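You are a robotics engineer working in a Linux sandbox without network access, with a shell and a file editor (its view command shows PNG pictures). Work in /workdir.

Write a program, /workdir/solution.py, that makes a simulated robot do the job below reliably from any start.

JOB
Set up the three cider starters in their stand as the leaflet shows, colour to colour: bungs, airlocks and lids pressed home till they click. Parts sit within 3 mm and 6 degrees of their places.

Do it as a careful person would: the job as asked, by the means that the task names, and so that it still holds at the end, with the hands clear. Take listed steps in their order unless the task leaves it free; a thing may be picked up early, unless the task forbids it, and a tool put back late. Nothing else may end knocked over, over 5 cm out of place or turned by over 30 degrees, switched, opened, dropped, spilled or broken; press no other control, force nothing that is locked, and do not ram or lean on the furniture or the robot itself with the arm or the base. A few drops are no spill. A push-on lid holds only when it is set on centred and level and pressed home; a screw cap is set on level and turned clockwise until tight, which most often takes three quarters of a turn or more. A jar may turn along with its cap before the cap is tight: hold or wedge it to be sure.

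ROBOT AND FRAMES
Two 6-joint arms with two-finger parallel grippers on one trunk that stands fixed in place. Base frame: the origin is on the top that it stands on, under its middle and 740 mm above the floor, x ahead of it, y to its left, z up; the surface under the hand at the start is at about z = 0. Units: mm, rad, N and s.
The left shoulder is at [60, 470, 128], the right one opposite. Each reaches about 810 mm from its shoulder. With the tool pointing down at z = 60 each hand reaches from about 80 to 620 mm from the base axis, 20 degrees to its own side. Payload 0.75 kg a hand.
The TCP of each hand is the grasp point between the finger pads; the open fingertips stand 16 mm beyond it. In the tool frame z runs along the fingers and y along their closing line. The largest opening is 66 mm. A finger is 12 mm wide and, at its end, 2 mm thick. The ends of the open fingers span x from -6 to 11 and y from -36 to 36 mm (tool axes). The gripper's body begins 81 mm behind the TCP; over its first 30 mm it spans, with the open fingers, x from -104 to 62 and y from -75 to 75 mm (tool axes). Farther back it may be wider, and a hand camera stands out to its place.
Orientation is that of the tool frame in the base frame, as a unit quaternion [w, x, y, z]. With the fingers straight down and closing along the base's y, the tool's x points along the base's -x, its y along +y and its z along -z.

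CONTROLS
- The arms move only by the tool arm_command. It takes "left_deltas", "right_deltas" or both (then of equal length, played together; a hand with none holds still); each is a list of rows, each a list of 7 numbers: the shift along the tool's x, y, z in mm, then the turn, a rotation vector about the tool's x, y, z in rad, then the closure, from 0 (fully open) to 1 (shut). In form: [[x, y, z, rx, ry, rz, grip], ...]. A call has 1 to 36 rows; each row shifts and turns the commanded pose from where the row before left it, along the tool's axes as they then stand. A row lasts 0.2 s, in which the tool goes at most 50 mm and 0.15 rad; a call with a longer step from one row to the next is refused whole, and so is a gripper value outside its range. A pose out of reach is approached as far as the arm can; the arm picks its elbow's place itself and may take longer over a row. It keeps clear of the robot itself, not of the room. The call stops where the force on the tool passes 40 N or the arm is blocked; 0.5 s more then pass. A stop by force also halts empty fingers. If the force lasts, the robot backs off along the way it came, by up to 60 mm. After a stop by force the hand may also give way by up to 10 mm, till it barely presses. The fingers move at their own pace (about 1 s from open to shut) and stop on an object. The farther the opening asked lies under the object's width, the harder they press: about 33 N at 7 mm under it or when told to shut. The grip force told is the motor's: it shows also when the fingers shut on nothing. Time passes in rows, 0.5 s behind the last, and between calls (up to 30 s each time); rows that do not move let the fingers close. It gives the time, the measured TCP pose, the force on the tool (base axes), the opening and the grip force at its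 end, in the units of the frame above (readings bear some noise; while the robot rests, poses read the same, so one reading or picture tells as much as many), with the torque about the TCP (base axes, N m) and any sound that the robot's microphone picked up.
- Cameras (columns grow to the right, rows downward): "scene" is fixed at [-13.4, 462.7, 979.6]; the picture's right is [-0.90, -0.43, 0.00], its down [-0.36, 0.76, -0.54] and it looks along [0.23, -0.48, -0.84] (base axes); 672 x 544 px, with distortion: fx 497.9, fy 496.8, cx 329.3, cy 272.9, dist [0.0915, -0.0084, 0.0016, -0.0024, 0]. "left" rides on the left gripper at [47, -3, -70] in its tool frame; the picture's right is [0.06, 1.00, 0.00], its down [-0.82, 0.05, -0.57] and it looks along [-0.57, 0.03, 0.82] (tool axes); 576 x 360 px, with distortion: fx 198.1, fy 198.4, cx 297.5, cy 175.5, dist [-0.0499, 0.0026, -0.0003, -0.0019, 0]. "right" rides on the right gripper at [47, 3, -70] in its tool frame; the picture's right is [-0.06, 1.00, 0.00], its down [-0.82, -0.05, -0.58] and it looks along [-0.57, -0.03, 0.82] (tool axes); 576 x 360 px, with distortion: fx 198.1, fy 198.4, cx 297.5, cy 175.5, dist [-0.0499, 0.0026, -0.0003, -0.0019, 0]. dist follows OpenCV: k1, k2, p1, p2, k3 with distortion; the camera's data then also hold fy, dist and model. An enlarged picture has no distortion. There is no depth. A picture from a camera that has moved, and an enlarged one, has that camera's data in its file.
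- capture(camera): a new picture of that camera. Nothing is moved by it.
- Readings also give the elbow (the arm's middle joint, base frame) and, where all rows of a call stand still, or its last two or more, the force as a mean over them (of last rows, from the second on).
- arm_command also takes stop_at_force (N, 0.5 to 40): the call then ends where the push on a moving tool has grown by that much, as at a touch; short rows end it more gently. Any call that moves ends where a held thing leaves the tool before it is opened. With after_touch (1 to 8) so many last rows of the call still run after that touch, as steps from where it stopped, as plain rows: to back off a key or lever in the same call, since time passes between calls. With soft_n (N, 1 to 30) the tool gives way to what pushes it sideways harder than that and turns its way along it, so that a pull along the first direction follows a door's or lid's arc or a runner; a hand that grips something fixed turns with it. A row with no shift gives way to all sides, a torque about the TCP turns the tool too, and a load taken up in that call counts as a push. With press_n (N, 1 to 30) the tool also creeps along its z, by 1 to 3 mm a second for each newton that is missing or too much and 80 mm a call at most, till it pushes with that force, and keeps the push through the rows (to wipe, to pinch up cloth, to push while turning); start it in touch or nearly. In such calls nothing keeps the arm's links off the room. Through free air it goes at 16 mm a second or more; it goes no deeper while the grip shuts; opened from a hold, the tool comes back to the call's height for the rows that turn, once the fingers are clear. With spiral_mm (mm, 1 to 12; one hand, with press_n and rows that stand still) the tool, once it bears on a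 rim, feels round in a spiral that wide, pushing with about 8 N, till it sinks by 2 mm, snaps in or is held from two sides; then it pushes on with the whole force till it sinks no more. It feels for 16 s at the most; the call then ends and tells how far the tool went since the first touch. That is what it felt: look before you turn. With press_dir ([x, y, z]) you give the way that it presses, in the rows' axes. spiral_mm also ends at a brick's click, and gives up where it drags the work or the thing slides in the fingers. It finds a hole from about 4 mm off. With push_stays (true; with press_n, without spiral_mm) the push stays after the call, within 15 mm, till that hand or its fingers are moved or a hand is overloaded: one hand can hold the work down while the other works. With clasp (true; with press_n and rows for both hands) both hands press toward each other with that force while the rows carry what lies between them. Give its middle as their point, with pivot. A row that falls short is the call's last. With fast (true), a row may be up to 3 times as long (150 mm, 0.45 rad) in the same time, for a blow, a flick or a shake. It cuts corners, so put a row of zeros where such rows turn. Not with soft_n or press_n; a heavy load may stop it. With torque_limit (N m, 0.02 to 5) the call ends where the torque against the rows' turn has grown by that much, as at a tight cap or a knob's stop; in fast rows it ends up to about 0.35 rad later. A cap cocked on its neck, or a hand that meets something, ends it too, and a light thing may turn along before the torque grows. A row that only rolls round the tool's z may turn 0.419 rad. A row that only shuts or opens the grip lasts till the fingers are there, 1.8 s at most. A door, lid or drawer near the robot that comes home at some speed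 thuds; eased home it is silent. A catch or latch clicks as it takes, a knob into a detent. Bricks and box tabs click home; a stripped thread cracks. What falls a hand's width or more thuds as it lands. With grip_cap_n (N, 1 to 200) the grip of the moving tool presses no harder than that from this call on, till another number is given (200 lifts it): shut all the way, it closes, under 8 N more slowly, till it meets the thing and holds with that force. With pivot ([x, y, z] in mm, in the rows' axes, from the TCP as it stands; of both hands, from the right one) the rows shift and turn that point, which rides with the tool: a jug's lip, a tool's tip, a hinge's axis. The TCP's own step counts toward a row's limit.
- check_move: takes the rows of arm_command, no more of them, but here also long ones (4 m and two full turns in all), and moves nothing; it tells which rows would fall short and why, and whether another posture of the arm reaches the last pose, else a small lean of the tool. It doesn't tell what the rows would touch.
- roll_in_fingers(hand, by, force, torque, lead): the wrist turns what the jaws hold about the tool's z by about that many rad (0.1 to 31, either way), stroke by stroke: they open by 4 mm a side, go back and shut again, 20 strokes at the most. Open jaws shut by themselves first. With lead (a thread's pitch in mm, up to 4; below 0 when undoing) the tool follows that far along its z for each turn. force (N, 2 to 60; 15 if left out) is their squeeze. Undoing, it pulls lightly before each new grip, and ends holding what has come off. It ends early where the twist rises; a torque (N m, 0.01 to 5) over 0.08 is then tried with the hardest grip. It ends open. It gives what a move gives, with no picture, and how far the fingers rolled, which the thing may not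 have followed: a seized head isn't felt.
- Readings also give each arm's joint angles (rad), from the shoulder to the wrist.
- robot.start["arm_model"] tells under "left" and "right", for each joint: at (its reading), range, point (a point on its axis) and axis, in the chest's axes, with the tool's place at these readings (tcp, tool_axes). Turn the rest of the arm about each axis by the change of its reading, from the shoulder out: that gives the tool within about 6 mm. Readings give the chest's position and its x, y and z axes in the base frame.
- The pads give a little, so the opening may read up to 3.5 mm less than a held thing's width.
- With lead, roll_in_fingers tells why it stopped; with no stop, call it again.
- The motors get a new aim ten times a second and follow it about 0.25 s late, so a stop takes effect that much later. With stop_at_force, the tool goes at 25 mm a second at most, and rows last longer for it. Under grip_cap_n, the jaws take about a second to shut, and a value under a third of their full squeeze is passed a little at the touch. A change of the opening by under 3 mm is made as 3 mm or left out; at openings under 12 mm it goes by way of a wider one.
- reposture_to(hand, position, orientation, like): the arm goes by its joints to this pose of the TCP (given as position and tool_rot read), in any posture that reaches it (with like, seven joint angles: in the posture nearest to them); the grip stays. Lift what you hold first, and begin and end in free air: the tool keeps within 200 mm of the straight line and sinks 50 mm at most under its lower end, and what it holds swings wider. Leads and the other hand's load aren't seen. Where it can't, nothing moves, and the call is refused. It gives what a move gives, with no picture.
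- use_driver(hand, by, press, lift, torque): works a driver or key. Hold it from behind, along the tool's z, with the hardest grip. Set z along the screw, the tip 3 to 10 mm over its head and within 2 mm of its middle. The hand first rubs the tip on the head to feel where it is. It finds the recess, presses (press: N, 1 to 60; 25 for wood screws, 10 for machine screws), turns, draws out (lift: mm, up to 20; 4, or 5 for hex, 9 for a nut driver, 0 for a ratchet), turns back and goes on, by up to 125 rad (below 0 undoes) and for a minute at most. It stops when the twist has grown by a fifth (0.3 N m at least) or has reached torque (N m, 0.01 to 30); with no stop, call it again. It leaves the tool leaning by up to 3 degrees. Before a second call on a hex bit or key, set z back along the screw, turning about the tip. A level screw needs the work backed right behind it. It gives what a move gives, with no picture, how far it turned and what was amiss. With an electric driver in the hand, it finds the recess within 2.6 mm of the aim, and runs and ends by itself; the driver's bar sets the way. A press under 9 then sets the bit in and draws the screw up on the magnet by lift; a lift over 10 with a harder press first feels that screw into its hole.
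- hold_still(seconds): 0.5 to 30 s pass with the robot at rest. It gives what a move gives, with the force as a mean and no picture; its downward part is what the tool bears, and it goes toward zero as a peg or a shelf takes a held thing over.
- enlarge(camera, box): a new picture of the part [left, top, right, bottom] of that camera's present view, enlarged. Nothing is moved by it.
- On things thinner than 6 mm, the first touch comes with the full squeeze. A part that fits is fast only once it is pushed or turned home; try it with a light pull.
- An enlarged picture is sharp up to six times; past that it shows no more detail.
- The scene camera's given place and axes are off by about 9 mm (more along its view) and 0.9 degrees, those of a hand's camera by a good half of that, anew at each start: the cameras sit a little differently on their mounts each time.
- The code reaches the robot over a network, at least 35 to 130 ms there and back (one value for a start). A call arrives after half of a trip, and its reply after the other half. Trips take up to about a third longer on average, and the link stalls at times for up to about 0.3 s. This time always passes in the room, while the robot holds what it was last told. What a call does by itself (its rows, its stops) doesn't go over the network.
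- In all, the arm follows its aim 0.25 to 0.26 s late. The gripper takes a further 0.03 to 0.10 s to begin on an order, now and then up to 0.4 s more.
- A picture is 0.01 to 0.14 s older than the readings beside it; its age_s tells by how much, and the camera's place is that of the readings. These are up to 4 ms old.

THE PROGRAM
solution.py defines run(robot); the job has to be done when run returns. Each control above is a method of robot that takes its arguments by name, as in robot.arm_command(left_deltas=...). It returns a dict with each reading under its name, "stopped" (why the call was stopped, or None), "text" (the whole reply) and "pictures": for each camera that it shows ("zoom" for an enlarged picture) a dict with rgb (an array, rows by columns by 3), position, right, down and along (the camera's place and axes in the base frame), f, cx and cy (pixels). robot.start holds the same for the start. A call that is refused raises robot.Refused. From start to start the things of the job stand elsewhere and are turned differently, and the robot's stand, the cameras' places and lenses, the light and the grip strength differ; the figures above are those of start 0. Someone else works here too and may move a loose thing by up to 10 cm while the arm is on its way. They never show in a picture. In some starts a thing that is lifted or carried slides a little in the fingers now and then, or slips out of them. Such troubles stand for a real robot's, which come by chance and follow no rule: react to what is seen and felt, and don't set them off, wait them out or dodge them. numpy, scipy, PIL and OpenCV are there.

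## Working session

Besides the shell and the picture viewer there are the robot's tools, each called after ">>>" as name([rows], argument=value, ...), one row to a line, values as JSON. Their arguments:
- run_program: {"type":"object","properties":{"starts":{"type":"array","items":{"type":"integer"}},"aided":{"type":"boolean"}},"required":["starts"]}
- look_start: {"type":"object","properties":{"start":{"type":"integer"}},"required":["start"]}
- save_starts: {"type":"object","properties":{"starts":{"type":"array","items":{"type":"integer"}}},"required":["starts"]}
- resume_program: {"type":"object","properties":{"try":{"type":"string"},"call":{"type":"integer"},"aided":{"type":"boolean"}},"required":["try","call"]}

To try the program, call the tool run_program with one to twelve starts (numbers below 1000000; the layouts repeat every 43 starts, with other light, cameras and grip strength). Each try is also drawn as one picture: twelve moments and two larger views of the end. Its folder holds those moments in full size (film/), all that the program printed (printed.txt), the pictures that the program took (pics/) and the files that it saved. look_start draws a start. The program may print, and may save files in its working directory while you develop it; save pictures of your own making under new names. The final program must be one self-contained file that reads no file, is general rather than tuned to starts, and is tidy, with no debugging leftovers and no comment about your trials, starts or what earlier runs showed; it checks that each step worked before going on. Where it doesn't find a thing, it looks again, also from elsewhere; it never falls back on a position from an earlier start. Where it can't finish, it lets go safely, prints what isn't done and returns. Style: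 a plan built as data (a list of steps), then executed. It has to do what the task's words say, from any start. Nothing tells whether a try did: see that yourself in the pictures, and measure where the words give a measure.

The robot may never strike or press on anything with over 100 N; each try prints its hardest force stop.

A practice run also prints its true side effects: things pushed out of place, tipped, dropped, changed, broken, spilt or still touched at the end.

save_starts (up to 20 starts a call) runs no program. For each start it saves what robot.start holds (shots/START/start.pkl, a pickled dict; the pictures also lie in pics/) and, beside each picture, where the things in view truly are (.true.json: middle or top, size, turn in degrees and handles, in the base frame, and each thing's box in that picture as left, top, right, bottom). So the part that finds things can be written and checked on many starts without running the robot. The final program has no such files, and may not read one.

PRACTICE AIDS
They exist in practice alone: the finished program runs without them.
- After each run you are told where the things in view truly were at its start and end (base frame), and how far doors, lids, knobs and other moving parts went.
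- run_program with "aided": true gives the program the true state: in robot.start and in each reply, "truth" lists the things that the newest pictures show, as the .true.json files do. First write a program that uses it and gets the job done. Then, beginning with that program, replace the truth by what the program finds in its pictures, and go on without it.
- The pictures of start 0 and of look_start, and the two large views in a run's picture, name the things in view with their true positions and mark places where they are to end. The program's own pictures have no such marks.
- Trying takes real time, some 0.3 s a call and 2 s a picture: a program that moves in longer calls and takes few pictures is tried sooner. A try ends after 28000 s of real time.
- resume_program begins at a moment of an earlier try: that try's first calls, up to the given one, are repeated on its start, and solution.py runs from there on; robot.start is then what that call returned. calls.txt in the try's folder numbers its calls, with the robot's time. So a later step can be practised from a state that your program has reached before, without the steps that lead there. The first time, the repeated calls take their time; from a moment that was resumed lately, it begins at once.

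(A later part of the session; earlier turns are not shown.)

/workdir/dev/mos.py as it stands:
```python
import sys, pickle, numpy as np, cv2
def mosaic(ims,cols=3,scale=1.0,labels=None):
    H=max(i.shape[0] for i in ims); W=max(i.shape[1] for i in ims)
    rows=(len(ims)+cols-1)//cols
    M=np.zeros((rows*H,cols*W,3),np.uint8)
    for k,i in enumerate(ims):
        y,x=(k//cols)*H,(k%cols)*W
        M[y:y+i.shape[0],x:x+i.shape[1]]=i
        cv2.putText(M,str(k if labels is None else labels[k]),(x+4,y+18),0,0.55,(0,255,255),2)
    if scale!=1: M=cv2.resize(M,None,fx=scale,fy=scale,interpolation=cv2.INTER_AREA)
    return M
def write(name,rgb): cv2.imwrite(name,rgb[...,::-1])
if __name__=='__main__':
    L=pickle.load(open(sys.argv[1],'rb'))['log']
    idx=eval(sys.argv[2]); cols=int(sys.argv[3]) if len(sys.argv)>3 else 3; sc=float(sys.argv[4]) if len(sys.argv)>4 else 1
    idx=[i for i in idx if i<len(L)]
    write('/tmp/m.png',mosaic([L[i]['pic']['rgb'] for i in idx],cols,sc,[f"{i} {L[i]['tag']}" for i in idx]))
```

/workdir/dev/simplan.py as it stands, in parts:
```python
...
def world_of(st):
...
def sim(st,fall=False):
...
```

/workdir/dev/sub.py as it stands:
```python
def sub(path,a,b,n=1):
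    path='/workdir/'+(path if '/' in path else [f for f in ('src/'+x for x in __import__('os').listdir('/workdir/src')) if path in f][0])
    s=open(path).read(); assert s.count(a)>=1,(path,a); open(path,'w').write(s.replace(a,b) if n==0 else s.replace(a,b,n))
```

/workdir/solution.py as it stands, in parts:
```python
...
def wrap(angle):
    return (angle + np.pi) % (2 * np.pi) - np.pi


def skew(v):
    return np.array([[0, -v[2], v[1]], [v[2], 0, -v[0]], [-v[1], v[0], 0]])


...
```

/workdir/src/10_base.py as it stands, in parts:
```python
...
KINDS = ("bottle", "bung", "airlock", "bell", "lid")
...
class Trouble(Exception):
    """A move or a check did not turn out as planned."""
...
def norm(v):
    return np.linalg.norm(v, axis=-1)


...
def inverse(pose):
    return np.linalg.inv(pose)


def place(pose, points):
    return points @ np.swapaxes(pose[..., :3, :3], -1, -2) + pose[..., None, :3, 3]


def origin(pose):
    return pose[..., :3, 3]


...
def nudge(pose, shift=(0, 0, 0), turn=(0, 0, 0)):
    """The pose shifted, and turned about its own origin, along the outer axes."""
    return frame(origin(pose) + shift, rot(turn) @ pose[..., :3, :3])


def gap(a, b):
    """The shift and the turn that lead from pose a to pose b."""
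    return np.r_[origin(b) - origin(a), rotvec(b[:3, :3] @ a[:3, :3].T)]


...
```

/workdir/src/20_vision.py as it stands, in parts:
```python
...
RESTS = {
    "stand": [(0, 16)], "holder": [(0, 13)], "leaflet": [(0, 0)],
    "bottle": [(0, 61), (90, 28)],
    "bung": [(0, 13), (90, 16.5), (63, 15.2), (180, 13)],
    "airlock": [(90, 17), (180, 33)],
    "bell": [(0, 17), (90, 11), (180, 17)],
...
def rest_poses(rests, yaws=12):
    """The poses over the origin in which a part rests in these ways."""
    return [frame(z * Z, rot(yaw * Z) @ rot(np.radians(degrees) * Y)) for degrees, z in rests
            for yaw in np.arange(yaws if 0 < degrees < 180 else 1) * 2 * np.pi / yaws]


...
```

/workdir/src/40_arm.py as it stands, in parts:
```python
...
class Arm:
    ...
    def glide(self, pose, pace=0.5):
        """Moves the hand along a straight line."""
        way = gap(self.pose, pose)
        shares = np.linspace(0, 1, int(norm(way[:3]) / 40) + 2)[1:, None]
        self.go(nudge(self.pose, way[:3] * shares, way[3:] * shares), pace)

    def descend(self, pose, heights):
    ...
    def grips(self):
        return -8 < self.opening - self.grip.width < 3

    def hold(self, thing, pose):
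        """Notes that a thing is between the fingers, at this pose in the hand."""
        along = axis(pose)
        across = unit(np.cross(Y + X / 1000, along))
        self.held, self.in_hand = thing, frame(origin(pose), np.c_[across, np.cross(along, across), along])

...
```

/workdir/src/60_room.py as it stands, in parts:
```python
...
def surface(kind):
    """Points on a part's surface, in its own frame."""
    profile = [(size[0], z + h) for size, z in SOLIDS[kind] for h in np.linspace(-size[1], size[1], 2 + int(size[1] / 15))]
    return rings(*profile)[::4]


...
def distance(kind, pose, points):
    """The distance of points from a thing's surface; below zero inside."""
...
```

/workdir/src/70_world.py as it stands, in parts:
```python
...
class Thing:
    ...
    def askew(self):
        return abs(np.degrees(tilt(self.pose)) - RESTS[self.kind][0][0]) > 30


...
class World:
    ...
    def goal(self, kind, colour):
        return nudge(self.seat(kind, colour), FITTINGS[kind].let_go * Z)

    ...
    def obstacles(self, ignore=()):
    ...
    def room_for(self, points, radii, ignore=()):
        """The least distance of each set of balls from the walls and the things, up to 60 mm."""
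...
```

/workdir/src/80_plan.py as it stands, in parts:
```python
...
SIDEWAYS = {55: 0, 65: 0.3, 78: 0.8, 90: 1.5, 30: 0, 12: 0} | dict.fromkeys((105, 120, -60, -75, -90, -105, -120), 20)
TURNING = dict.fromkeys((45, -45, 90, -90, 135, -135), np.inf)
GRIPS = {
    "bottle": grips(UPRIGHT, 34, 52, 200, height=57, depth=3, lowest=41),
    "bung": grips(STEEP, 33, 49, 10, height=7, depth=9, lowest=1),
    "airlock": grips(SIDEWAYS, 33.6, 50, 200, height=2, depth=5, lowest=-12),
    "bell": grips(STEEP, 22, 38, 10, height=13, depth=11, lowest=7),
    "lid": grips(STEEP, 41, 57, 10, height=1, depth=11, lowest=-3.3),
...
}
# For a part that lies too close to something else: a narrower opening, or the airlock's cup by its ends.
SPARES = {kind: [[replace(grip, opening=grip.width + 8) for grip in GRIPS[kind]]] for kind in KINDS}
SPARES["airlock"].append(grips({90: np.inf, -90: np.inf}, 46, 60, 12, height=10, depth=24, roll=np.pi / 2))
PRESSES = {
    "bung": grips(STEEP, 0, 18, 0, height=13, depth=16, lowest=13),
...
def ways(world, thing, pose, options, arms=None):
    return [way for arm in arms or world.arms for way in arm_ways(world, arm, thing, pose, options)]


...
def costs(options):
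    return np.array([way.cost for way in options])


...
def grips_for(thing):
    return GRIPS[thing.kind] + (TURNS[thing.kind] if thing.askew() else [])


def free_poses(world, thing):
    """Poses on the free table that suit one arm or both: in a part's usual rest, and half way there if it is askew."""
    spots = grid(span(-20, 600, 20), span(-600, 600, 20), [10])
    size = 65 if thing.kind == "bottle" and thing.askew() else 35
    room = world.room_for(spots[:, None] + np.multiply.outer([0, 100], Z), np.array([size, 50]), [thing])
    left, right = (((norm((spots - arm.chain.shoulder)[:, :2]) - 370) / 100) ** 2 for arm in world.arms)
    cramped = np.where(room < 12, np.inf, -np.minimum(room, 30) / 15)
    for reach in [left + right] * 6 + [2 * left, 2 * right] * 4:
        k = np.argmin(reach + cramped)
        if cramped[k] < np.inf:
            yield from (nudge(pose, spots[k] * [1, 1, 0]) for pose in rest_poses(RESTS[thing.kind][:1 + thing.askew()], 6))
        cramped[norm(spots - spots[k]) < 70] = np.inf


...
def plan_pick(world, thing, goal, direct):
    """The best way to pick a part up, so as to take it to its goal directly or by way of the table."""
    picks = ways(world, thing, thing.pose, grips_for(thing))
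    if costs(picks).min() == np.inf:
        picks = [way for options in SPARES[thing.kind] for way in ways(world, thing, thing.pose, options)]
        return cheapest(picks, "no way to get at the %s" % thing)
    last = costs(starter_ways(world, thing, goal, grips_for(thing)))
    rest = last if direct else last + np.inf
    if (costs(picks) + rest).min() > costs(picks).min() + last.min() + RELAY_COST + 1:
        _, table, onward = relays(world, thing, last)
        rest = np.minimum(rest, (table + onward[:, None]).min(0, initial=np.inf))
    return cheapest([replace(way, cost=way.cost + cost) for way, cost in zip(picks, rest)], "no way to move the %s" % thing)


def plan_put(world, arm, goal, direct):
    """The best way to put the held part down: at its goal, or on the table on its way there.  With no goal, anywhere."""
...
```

```bash
cd /workdir && export OMP_NUM_THREADS=1 OPENBLAS_NUM_THREADS=1 && cat > dev/mc.py <<'E'
# can a fallen part be picked? random poses, touching something or free
src=open('/workdir/dev/simplan.py').read().split("def sim(")[0]; exec(src)
from collections import defaultdict
def one(st):
    job,w=world_of(st); rng=np.random.default_rng(st); res=[]
    for kind in KINDS:
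        t=[t for t in w.parts if t.kind==kind and t.pose is not None][0]; home=t.pose
        for rest in RESTS[kind]:
            for touching in (0,1):
                for _ in range(3000):
                    P=rest_poses([rest],36); p=nudge(P[rng.integers(len(P))],[rng.uniform(60,640),rng.uniform(-560,600),rng.uniform(-.7,.7)])
                    if min(norm((origin(p)-a.chain.shoulder)[:2]) for a in w.arms)>590: continue
                    r=w.room_for(place(p,surface(kind))[None],0,[t])[0]
                    if (0<r<3 if touching else r>10): break
                t.pose=p
                ok=costs(ways(w,t,p,grips_for(t))).min()<np.inf
                try: plan_pick(w,t,w.goal(kind,'green'),True); msg=''
                except Trouble as e: msg=str(e)[:13]
                near=min(w.obstacles([t]),key=lambda o:distance(*o,origin(p)))[0]
                res.append((kind,rest[0],touching,ok,msg,near,origin(p).round(0),st))
        t.pose=home
    return res
if __name__=='__main__':
    from multiprocessing import Pool
    with Pool(2) as p: R=sum(p.map(one,[int(a) for a in sys.argv[1:]]),[])
    pickle.dump(R,open('/tmp/mc.pkl','wb'))
    S=defaultdict(list)
    for r in R: S[r[:3]].append(r)
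    for k,v in S.items(): print(k,'regular %d planned %d of %d'%(sum(r[3] for r in v),sum(not r[4] for r in v),len(v)),[r[5]+('*' if 'move' in r[4] else '') for r in v if r[4]])
E
time python3 dev/mc.py 0 1 2 3 4 5 6 7 8 9 10 11
```

```text
Still running in the background as job /tmp/bash_jobs.1000/970255c13cae (pid 7967).
```

```bash
cat /tmp/bash_jobs.1000/970255c13cae/stdout; tail -4 /tmp/bash_jobs.1000/970255c13cae/stderr
```

```text
('bottle', 0, 0) regular 12 planned 12 of 12 []
('bottle', 0, 1) regular 11 planned 11 of 12 ['base']
('bottle', 90, 0) regular 12 planned 12 of 12 []
('bottle', 90, 1) regular 11 planned 11 of 12 ['stand']
('bung', 0, 0) regular 12 planned 12 of 12 []
('bung', 0, 1) regular 12 planned 12 of 12 []
('bung', 90, 0) regular 12 planned 12 of 12 []
('bung', 90, 1) regular 3 planned 3 of 12 ['stand', 'base', 'bell', 'bung', 'airlock', 'bottle', 'stand', 'stand', 'bottle']
('bung', 63, 0) regular 11 planned 11 of 12 ['base']
('bung', 63, 1) regular 6 planned 6 of 12 ['mast', 'bottle', 'base', 'base', 'stand', 'bottle']
('bung', 180, 0) regular 12 planned 12 of 12 []
('bung', 180, 1) regular 8 planned 8 of 12 ['base', 'bung', 'bottle', 'lid']
('airlock', 90, 0) regular 12 planned 12 of 12 []
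('airlock', 90, 1) regular 4 planned 12 of 12 []
('airlock', 180, 0) regular 11 planned 11 of 12 ['bung']
('airlock', 180, 1) regular 7 planned 7 of 12 ['stand', 'base', 'base', 'base', 'base']
('bell', 0, 0) regular 12 planned 12 of 12 []
('bell', 0, 1) regular 11 planned 11 of 12 ['bottle']
('bell', 90, 0) regular 12 planned 12 of 12 []
('bell', 90, 1) regular 5 planned 5 of 12 ['bottle', 'bung', 'bottle', 'bung', 'bottle', 'bung', 'bung']
('bell', 180, 0) regular 12 planned 12 of 12 []
('bell', 180, 1) regular 7 planned 7 of 12 ['lid', 'base', 'base', 'bottle', 'lid']
('lid', 0, 0) regular 12 planned 12 of 12 []
('lid', 0, 1) regular 9 planned 9 of 12 ['base', 'base', 'bottle']
('lid', 90, 0) regular 12 planned 12 of 12 []
('lid', 90, 1) regular 6 planned 6 of 12 ['base', 'base', 'stand', 'base', 'base', 'stand']
('lid', 180, 0) regular 12 planned 12 of 12 []
('lid', 180, 1) regular 11 planned 11 of 12 ['bottle']

real	11m6.556s
user	21m24.613s
sys	0m29.755s
```

```bash
cd /workdir && export OMP_NUM_THREADS=1 OPENBLAS_NUM_THREADS=1 && python3 - <<'E'
exec(open('/workdir/dev/sub.py').read())
sub('plan','TURNING = dict.fromkeys((45, -45, 90, -90, 135, -135), np.inf)','TURNING = dict.fromkeys((45, -45, 90, -90, 135, -135, 180), np.inf)')
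sub('plan','''# For a part that lies too close to something else: a narrower opening, or the airlock's cup by its ends.
SPARES = {kind: [[replace(grip, opening=grip.width + 8) for grip in GRIPS[kind]]] for kind in KINDS}
SPARES["airlock"].append(grips({90: np.inf, -90: np.inf}, 46, 60, 12, height=10, depth=24, roll=np.pi / 2))
''','''# By its ends, for a part that lies close beside something else.
ENDS = {
    "airlock": grips({90: np.inf, -90: np.inf}, 46, 60, 12, height=10, depth=24, roll=np.pi / 2),
    "bell": grips({90: np.inf, -90: np.inf}, 34, 46, 10, height=0, depth=8, roll=np.pi / 2),
}
''')
sub('plan','''        picks = [way for options in SPARES[thing.kind] for way in ways(world, thing, thing.pose, options)]
''','''        narrow = [replace(grip, opening=grip.width + 8) for grip in grips_for(thing)]
        picks = [way for options in (narrow, ENDS.get(thing.kind)) if options for way in ways(world, thing, thing.pose, options)]
''')
sub('plan','rest_poses(RESTS[thing.kind][:1 + thing.askew()], 6))','rest_poses(RESTS[thing.kind][:3 if thing.askew() else 1], 6))')
sub('plan',"in a part's usual rest, and half way there if it is askew.","in a part's usual rest, and in others if it is askew.")
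sub('vision','[(0, 13), (90, 16.5), (63, 15.2), (180, 13)]','[(0, 13), (90, 16.5), (180, 13), (63, 15.2)]')
sub('arm','''        way = gap(self.pose, pose)
        shares''','''        way = gap(self.pose, pose)
        if norm(way[3:]) > 0.6:
            raise Trouble("the %s hand would have to turn too far" % self.name)
        shares''')
s=open('dev/mc.py').read()
s=s.replace("for touching in (0,1):","for touching in (1,):").replace("for rest in RESTS[kind]:","for rest in RESTS[kind][1:]:")
s=s.replace("try: plan_pick(w,t,w.goal(kind,'green'),True); msg=''","""try:
                    way=plan_pick(w,t,w.goal(kind,'green'),True); msg=''
                    a=way.arm; a.grip=way.grip; a.hold(t,inverse(way.hand))
                    try: plan_put(w,a,w.goal(kind,'green'),True)
                    finally: a.held=None""").replace("'*' if 'move' in r[4] else ''","'*' if 'get' not in r[4] else ''")
open('dev/mc.py','w').write(s)
E
time timeout 570 python3 dev/mc.py 0 1 2 3 4 5 6 7
```

```text
('bottle', 90, 1) regular 6 planned 7 of 8 ['bung']
('bung', 90, 1) regular 1 planned 1 of 8 ['stand', 'airlock', 'base', 'base', 'base', 'airlock', 'base']
('bung', 180, 1) regular 8 planned 8 of 8 []
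('bung', 63, 1) regular 6 planned 6 of 8 ['base', 'base']
('airlock', 180, 1) regular 3 planned 3 of 8 ['base', 'base', 'base', 'base', 'base']
('bell', 90, 1) regular 6 planned 6 of 8 ['stand', 'stand']
('bell', 180, 1) regular 4 planned 4 of 8 ['bung', 'lid', 'base', 'bottle']
('lid', 90, 1) regular 3 planned 3 of 8 ['airlock', 'base', 'lid', 'airlock', 'stand']
('lid', 180, 1) regular 8 planned 8 of 8 []
real	6m45.962s
user	12m26.253s
sys	0m15.105s
```

```bash
cd /workdir && cat src/30_kin.py src/50_calib.py; ./build.sh; cat build.sh; python3 -m pyflakes solution.py 2>&1 | head; awk 'length>125' solution.py | wc -l; awk 'length>135' solution.py | wc -l; grep -c "wrap(" solution.py; grep -c "skew(" solution.py
```

```text
# -------------------------------------------------------------- kinematics

class Chain:
    """One arm's six joints: pan, shoulder, elbow, roll, wrist and tool roll."""

    JOINTS = [0, 1, 3, 4, 5, 6]
    TOOL = np.array([[0, 0, 1.0], [0, 1, 0], [-1, 0, 0]])

    def __init__(self, model, chest):
        points, at = np.array(model["point"]), model["at"]
        side = np.sign(model["axis"][0][2])
        self.signs = np.array([side, 1, 1, side, 1, side])
        self.limits = np.array(model["range"])[self.JOINTS]
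        self.shoulder = points[1] + chest
        upper = points[3] - points[1]
        self.lengths = norm(np.array([upper, points[5] - points[3], model["tcp"] - points[5]]))
        self.bend = np.arctan2(upper @ heading(side * at[0]), upper[2]) - at[1]

    def angles(self, readings):
        return np.array(readings)[self.JOINTS] * self.signs

    def links(self, q):
        """The tool's pose, and each joint's axis and a point on it."""
        q = np.asarray(q)
        turn = lambda about, angle: rot(np.multiply.outer(angle, about))
        pan = turn(Z, q[..., 0])
        fore = pan @ turn(Y, q[..., 1] + q[..., 2] - np.pi / 2)
        hand = fore @ turn(X, q[..., 3]) @ turn(Y, q[..., 4])
        elbow = self.shoulder + self.lengths[0] * (pan @ turn(Y, q[..., 1] + self.bend))[..., 2]
        wrist = elbow + self.lengths[1] * fore[..., 0]
        pose = frame(wrist + self.lengths[2] * hand[..., 0], hand @ turn(X, q[..., 5]) @ self.TOOL)
        shoulder = np.broadcast_to(self.shoulder, elbow.shape)
        axes = np.stack([pan[..., 2], pan[..., 1], pan[..., 1], fore[..., 0], hand[..., 1], hand[..., 0]], -2)
        return pose, axes, np.stack([shoulder, shoulder, elbow, wrist, wrist, wrist], -2)

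    def pose(self, q):
        return self.links(q)[0]

    def jacobian(self, q):
        pose, axes, points = self.links(q)
        return np.swapaxes(np.concatenate([np.cross(axes, origin(pose)[..., None, :] - points), axes], -1), -1, -2)

    def solve(self, pose, flipped=False):
        """The joint angles for tool poses, with the elbow up; NaN where out of reach."""
        upper, fore, tool = self.lengths
        wrist = origin(pose) - tool * axis(pose) - self.shoulder
        pan, span = np.arctan2(wrist[..., 1], wrist[..., 0]), norm(wrist)
        with np.errstate(invalid="ignore"):
            at_shoulder = np.arccos((upper ** 2 + span ** 2 - fore ** 2) / (2 * upper * span))
            at_elbow = np.arccos((upper ** 2 + fore ** 2 - span ** 2) / (2 * upper * fore))
        lift = np.arccos(wrist[..., 2] / span) - at_shoulder - self.bend
        elbow = np.pi - at_elbow + self.bend
        forearm = rot(np.multiply.outer(pan, Z)) @ rot(np.multiply.outer(np.nan_to_num(lift + elbow) - np.pi / 2, Y))
        rest = np.swapaxes(forearm, -1, -2) @ pose[..., :3, :3] @ self.TOOL.T
        s = np.where(flipped, -1, 1)
        return np.stack([pan, lift, elbow, np.arctan2(s * rest[..., 1, 0], -s * rest[..., 2, 0]),
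                         s * np.arccos(np.clip(rest[..., 0, 0], -1, 1)),
                         np.arctan2(s * rest[..., 0, 1], s * rest[..., 0, 2])], -1)

    def room(self, q):
        """How far the joints are from their stops and from the stretched elbow."""
        low = np.maximum(self.limits[:, 0], [-9, -9, self.bend + 0.1, -9, -9, -9])
        return np.nan_to_num(np.minimum(q - low, self.limits[:, 1] - q).min(-1), nan=-1)



# ------------------------------------------------------------- calibration

@dataclass(eq=False)
class Landmark:
    """Something that stood still while it was seen: its pose, first guess and the spread of that guess."""
    pose: np.ndarray
    spread: np.ndarray
    round: bool = True

    def __post_init__(self):
        self.guess = self.pose


class Sighting:
    """What one fit says about a landmark's pose in the camera's frame."""

    def __init__(self, view, landmark, fit, in_hand=False):
        self.arm, self.q = view.arm, view.q
        self.landmark, self.in_hand, self.error = landmark, in_hand, np.inf
        self.seen = inverse(view.pose) @ fit.pose
        turn = np.kron(np.eye(2), view.pose[:3, :3].T)
        information, pull = turn @ fit.information @ turn.T, turn @ fit.pull
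        ray, noise = origin(self.seen), np.eye(6) * 0.01 ** 2 if in_hand else np.eye(6) * 0.04 ** 2
        noise[:3, :3] = np.eye(3) * (0.2 + 0.002 * norm(ray)) ** 2 + np.outer(ray, ray) * (0.004 + 4e-5 * norm(ray)) ** 2
        dull = np.linalg.inv(np.eye(6) + information @ noise)
        self.root = np.linalg.cholesky((dull @ information + information @ dull.T) / 2 + np.diag([1e-4] * 3 + [1] * 3)).T
        self.offset = np.linalg.solve(self.root.T, dull @ pull)

    def miss(self, camera):
        """The weighted miss, and its slope by a shift and turn of the landmark."""
        now = inverse(camera) @ self.landmark.pose
        change = gap(self.seen, now)
        if self.landmark.round:
            change[3:] = swing(axis(self.seen), axis(now))
        return self.root @ change + self.offset, self.root @ np.kron(np.eye(2), camera[:3, :3].T)


def calibrate(arms, sightings, limits=(4, 3)):
    """Adjusts the arms' errors and the landmarks to the sightings; misses beyond a limit count little."""
    count = len(Arm.ERROR_SPREAD)
    landmarks = list(dict.fromkeys(s.landmark for s in sightings))
    column = {landmark: 2 * count + 6 * k for k, landmark in enumerate(landmarks)}
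    spread = np.hstack([Arm.ERROR_SPREAD] * 2 + [landmark.spread for landmark in landmarks])
    probes = np.r_[np.zeros((1, count)), np.diag(Arm.ERROR_SPREAD * 1e-3)][:, None]
    for limit in limits:
        normal = np.diag(1 / spread ** 2)
        pull = normal @ np.hstack([arm.errors for arm in arms] + [gap(m.guess, m.pose) for m in landmarks])
        for index, arm in enumerate(arms):
            own = [s for s in sightings if s.arm is arm]
            if not own:
                continue
            cameras = arm.camera_pose(np.array([s.q for s in own]), arm.errors + probes)
            cameras[:, [s.in_hand for s in own]] = arm.camera_in_hand(arm.errors + probes)
            turns = cameras[1:, :, :3, :3] @ np.swapaxes(cameras[0, :, :3, :3], -1, -2)
            turns = turns[..., [2, 0, 1], [1, 2, 0]] / (Arm.ERROR_SPREAD * 1e-3)[:, None, None]
            shifts = (origin(cameras[1:]) - origin(cameras[0])) / (Arm.ERROR_SPREAD * 1e-3)[:, None, None]
            for k, sighting in enumerate(own):
                miss, slope = sighting.miss(cameras[0, k])
                lever = origin(sighting.landmark.pose) - origin(cameras[0, k])
                slope = np.c_[-slope @ np.c_[shifts[:, k] + np.cross(turns[:, k], lever), turns[:, k]].T, slope]
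                at = np.r_[index * count + np.arange(count), column[sighting.landmark] + np.arange(6)]
                sighting.error = norm(miss)
                weight = 1 / (1 + (sighting.error / limit) ** 2)
                normal[np.ix_(at, at)] += weight * slope.T @ slope
                pull[at] += weight * slope.T @ miss
        change = -spread * np.linalg.solve(normal * np.outer(spread, spread), pull * spread)
        for index, arm in enumerate(arms):
            arm.errors = arm.errors + change[index * count:][:count]
        for landmark, k in column.items():
            landmark.pose = nudge(landmark.pose, change[k:k + 3], change[k + 3:k + 6])
#!/bin/bash
# ./build.sh -> final; ./build.sh dev/x.py -> with dev recorder and x.py
cd /workdir; if [ $# -gt 0 ]; then cat src/*.py dev/rec.py "$@" > solution.py; else cat src/*.py > solution.py; fi
python3 -m py_compile solution.py && rm -rf __pycache__
python3.13: No module named pyflakes
27
7
1
6
```

```bash
cd /workdir && grep -n "\bskew(\|\bwrap(" src/*.py dev/rec.py dev/full.py dev/lib.py dev/simplan.py | cut -c1-100; awk 'length>120 {print FILENAME":"FNR": "$0}' src/*.py | cut -c1-220
```

```text
src/10_base.py:80:def wrap(angle):
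src/10_base.py:84:def skew(v):
dev/simplan.py:16:            yaw=wrap(np.radians(t['yaw'])*2)/2; yaw=yaw if abs(yaw)<.8 else wrap(2
src/20_vision.py:19:         return Edge(self.points * scale + shift, self.ink, None if self.inner is None else self.inner * scale + shift, self.seen_from)
src/20_vision.py:49: LYING_BOTTLE = [Edge(rings((28, -61), (28, 19)), "any"), Edge(rings((15.5, 43), (17, 53), (17, 61)), "any")] + OUTLINES["bottle"][2:]
src/20_vision.py:118:         _, labels = cv2.connectedComponents(cv2.morphologyEx(np.uint8(ink["dark"] > 0.6), cv2.MORPH_OPEN, np.ones((5, 5))))
src/20_vision.py:163:         return edge.points[cv2.convexHull((local[:, :2] / local[:, 2:] * 500).astype(np.float32), returnPoints=False)[:, 0]]
src/20_vision.py:220:             colours = self.sample(self.rgb, pixels[:, None] + across * (offset[:, None] + np.arange(-3, 3.1, 0.5))[..., None])
src/20_vision.py:398:     return [v for v in views if v.local(origin(pose))[2] > 0 and norm(v.local(origin(pose))) < 620 and v.sees(v.project(origin(pose)[None]))[0]]
src/20_vision.py:410:         total[near] += view.sample(np.dstack([view.ink[name] for name in inks] * 2)[..., :max(len(inks), 2)], pixels)[:, :len(inks)] * weight[:, None]
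src/20_vision.py:440:               + [("wood", 0.25, grid(span(-140, 140, 8), [-28, 40])), ("wood", -0.25, grid(span(-140, 140, 8), [-66, 66]))],
src/20_vision.py:442:     "holder": (26, [("level", 1, grid(span(-80, 80), [-17, -13, 13, 17])), ("level", -0.8, grid(span(-80, 80), [-27, 27])),
src/20_vision.py:443:                     ("level", 0.6, grid([-80, -72, -28, 28, 72, 80], span(-12, 12))), ("level", -0.2, grid([-90, 90], span(-16, 16))),
src/20_vision.py:446:                     ("table", 0.5, grid([-14, 14], [-230, -220, 220, 230])), ("table", 0.5, grid([-14], span(-200, 200, 8)))], np.radians(span(-40, 40, 2))),
src/20_vision.py:473:             red, green, yellow, white = (probe(ink, 28, span(-1.2, 1.2, 0.3), [42, 51, 60]) for ink in ("red", "green", "yellow", "white"))
src/20_vision.py:474:             band = np.minimum(red + green + yellow + white, 1).mean(1) * (0.3 + 0.7 * ramp((red + green + white).mean(1), 0.02, 0.15))
src/20_vision.py:476:             foot = probe("juice", 25, [-0.9, 0, 0.9], [12, 26]).mean(1) - probe("juice", 36, [-1.5, 0, 1.5], [-2]).mean(1) / 2
src/20_vision.py:493:         found.append((2 * min(votes[k], 0.2) + fit.support, COLOURS[np.argmax([0.025, bands[k, 1], bands[k, 0]])], fit.pose))
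src/40_arm.py:96:         return (np.array([0, 0, 7, 0, 0, 0]) + 39 * shoulder) / 1000, (np.array([3, 7, 5, 1.5, 2, 2]) + 22 * shoulder) / 1000
src/40_arm.py:202:             view = View(self.call("enlarge", camera=self.name, box=[int(b) for b in box])["pictures"]["zoom"], self.wide.light)
src/40_arm.py:215:         view.block([Edge(finger[finger[:, 2] > -40, :3]) for finger in np.split(finger_balls(self.opening), 2)], self.pose)
src/50_calib.py:26:         noise[:3, :3] = np.eye(3) * (0.2 + 0.002 * norm(ray)) ** 2 + np.outer(ray, ray) * (0.004 + 4e-5 * norm(ray)) ** 2
src/50_calib.py:28:         self.root = np.linalg.cholesky((dull @ information + information @ dull.T) / 2 + np.diag([1e-4] * 3 + [1] * 3)).T
src/60_room.py:13:                         ((back, 0 * z), (front, 0 * z), (back, thick / 3), (front, thick), ((back + front) / 2, thick))])
src/60_room.py:38:     profile = [(size[0], z + h) for size, z in SOLIDS[kind] for h in np.linspace(-size[1], size[1], 2 + int(size[1] / 15))]
src/60_room.py:44:     return [Edge(z * Z + (grid(*np.outer(size, [-1, 1])) if len(size) == 3 else rings((size[0], -size[1]), size))) for size, z in SOLIDS[kind]]
src/70_world.py:131:         guess = best_shift([view], edges, None, frame(), grid(span(-18, 18, 1.5), span(-18, 18, 1.5), span(-16, 16, 8)), 4)
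src/70_world.py:140:         for doubt, radius, limits in (((8, 0.05), 90, (60, 40, 25, 15, 10, 7, 5, 4, 3)), ((2, 0.015), 15, (6, 4, 3, 3))):
src/70_world.py:142:             found = [(kind, colour, (score, view, fit)) for view in views for score, kind, colour, fit in small_parts(view, doubt)
src/70_world.py:145:                 for group in list(clusters([f[2] for f in found if f[:2] == key], radius))[:3 if key[0] == "bell" else 1]:
src/70_world.py:157:         self.walls = np.array([min(xs[ahead & (xs > 600)], default=xs[-1]), min(ys[beside & (ys > 540)], default=ys[-1]),
src/70_world.py:166:                 fit = fit_shape(facing(views, thing.pose), OUTLINES["stand"], None, thing.pose, [5, 5, 0.1, 1e-3, 1e-3, 0.05])
src/70_world.py:170:         return next((thing for thing in self.parts if thing.lost and (thing.kind, thing.colour) == (kind, colour)), None)
src/70_world.py:179:         seen = [(kind, colour, (score, view, fit)) for view in views for score, kind, colour, fit in small_parts(view) if score > 0.55]
src/70_world.py:185:                 thing.found(resting(kind, fit_shape([f[1] for f in group], OUTLINES[kind], colour, pose, self.ON_TABLE, (3, 2)).pose))
src/70_world.py:191:         return [t for t in self.fixtures + self.parts if t.pose is not None and all(t is not arm.held for arm in self.arms)]
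src/70_world.py:212:         """Places from which to look for a lost thing, as (arm, joint readings); those that face its last place come first."""
src/70_world.py:226:         """The pixels at which a view shows a lost part's colour and nothing known, the nearest to its last place first."""
src/70_world.py:230:         found = [(0 if thing.pose is None else apart(thing.pose, frame(spot)), middle) for _, middle, spot, area in patches(view, ink)
src/70_world.py:231:                  if 120 < area < 9000 and TABLE[0][0] < spot[0] < self.walls[0] and self.walls[2] < spot[1] < self.walls[1]]
src/70_world.py:280:                 found += [("leaflet", thing.pose @ frame(rotation=rot(LEAFLET_LEAN * Y))), ("prop", thing.pose @ frame(85 * X))]
src/80_plan.py:83:     good = (room > 0.07) & (wrist > 0.25) & (np.nan_to_num(abs(q - above)).max(-1) < 0.7) & (slant < 0.45) & (origin(poses)[..., 2] > 150 * poses[..., 2, 2])
src/80_plan.py:130:             yield from (nudge(pose, spots[k] * [1, 1, 0]) for pose in rest_poses(RESTS[thing.kind][:3 if thing.askew() else 1], 6))
src/80_plan.py:140:         table = np.array([costs(ways(world, thing, pose, grips_for(thing))) for pose in poses]).reshape(len(poses), len(last))
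src/80_plan.py:153:         picks = [way for options in (narrow, ENDS.get(thing.kind)) if options for way in ways(world, thing, thing.pose, options)]
src/80_plan.py:160:     return cheapest([replace(way, cost=way.cost + cost) for way, cost in zip(picks, rest)], "no way to move the %s" % thing)
src/80_plan.py:164:     """The best way to put the held part down: at its goal, or on the table on its way there.  With no goal, anywhere."""
src/80_plan.py:168:     last = np.zeros(2 * len(grips_for(thing))) if goal is None else costs(starter_ways(world, thing, goal, grips_for(thing)))
src/80_plan.py:174:                     options += [replace(way, cost=way.cost + onward[k]) for way in arm_ways(world, arm, thing, poses[k], held)]
src/80_plan.py:181:     return cheapest(starter_ways(world, thing, thing.pose if thing.kind in PRESSES else world.goal(thing.kind, thing.starter), options),
src/80_plan.py:220:     spots = np.linspace(*origin(arm.true_pose(ends)), 240) + world.random.uniform([-120, -120, 0], [80, 120, 150], (240, 3))
src/80_plan.py:221:     level = arm.joints(frame(spots, rot(world.random.uniform(-np.pi, np.pi, (240, 1)) * Z) @ arm.pose[:3, :3]), arm.q[4] < 0)
src/90_job.py:154:                 band, alone = banded(close, fit.pose, thing.colour), sum(t.lost and t.kind == "bottle" for t in self.world.parts) == 1
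src/90_job.py:200:         """Takes the held part into its starter, or to the table on its way there.  With no colour, just sets it down."""
src/90_job.py:354:         fitting = [t for t in self.world.parts if t.kind == kind and t.colour in (colour, "white") and t.starter in (colour, None)]
```

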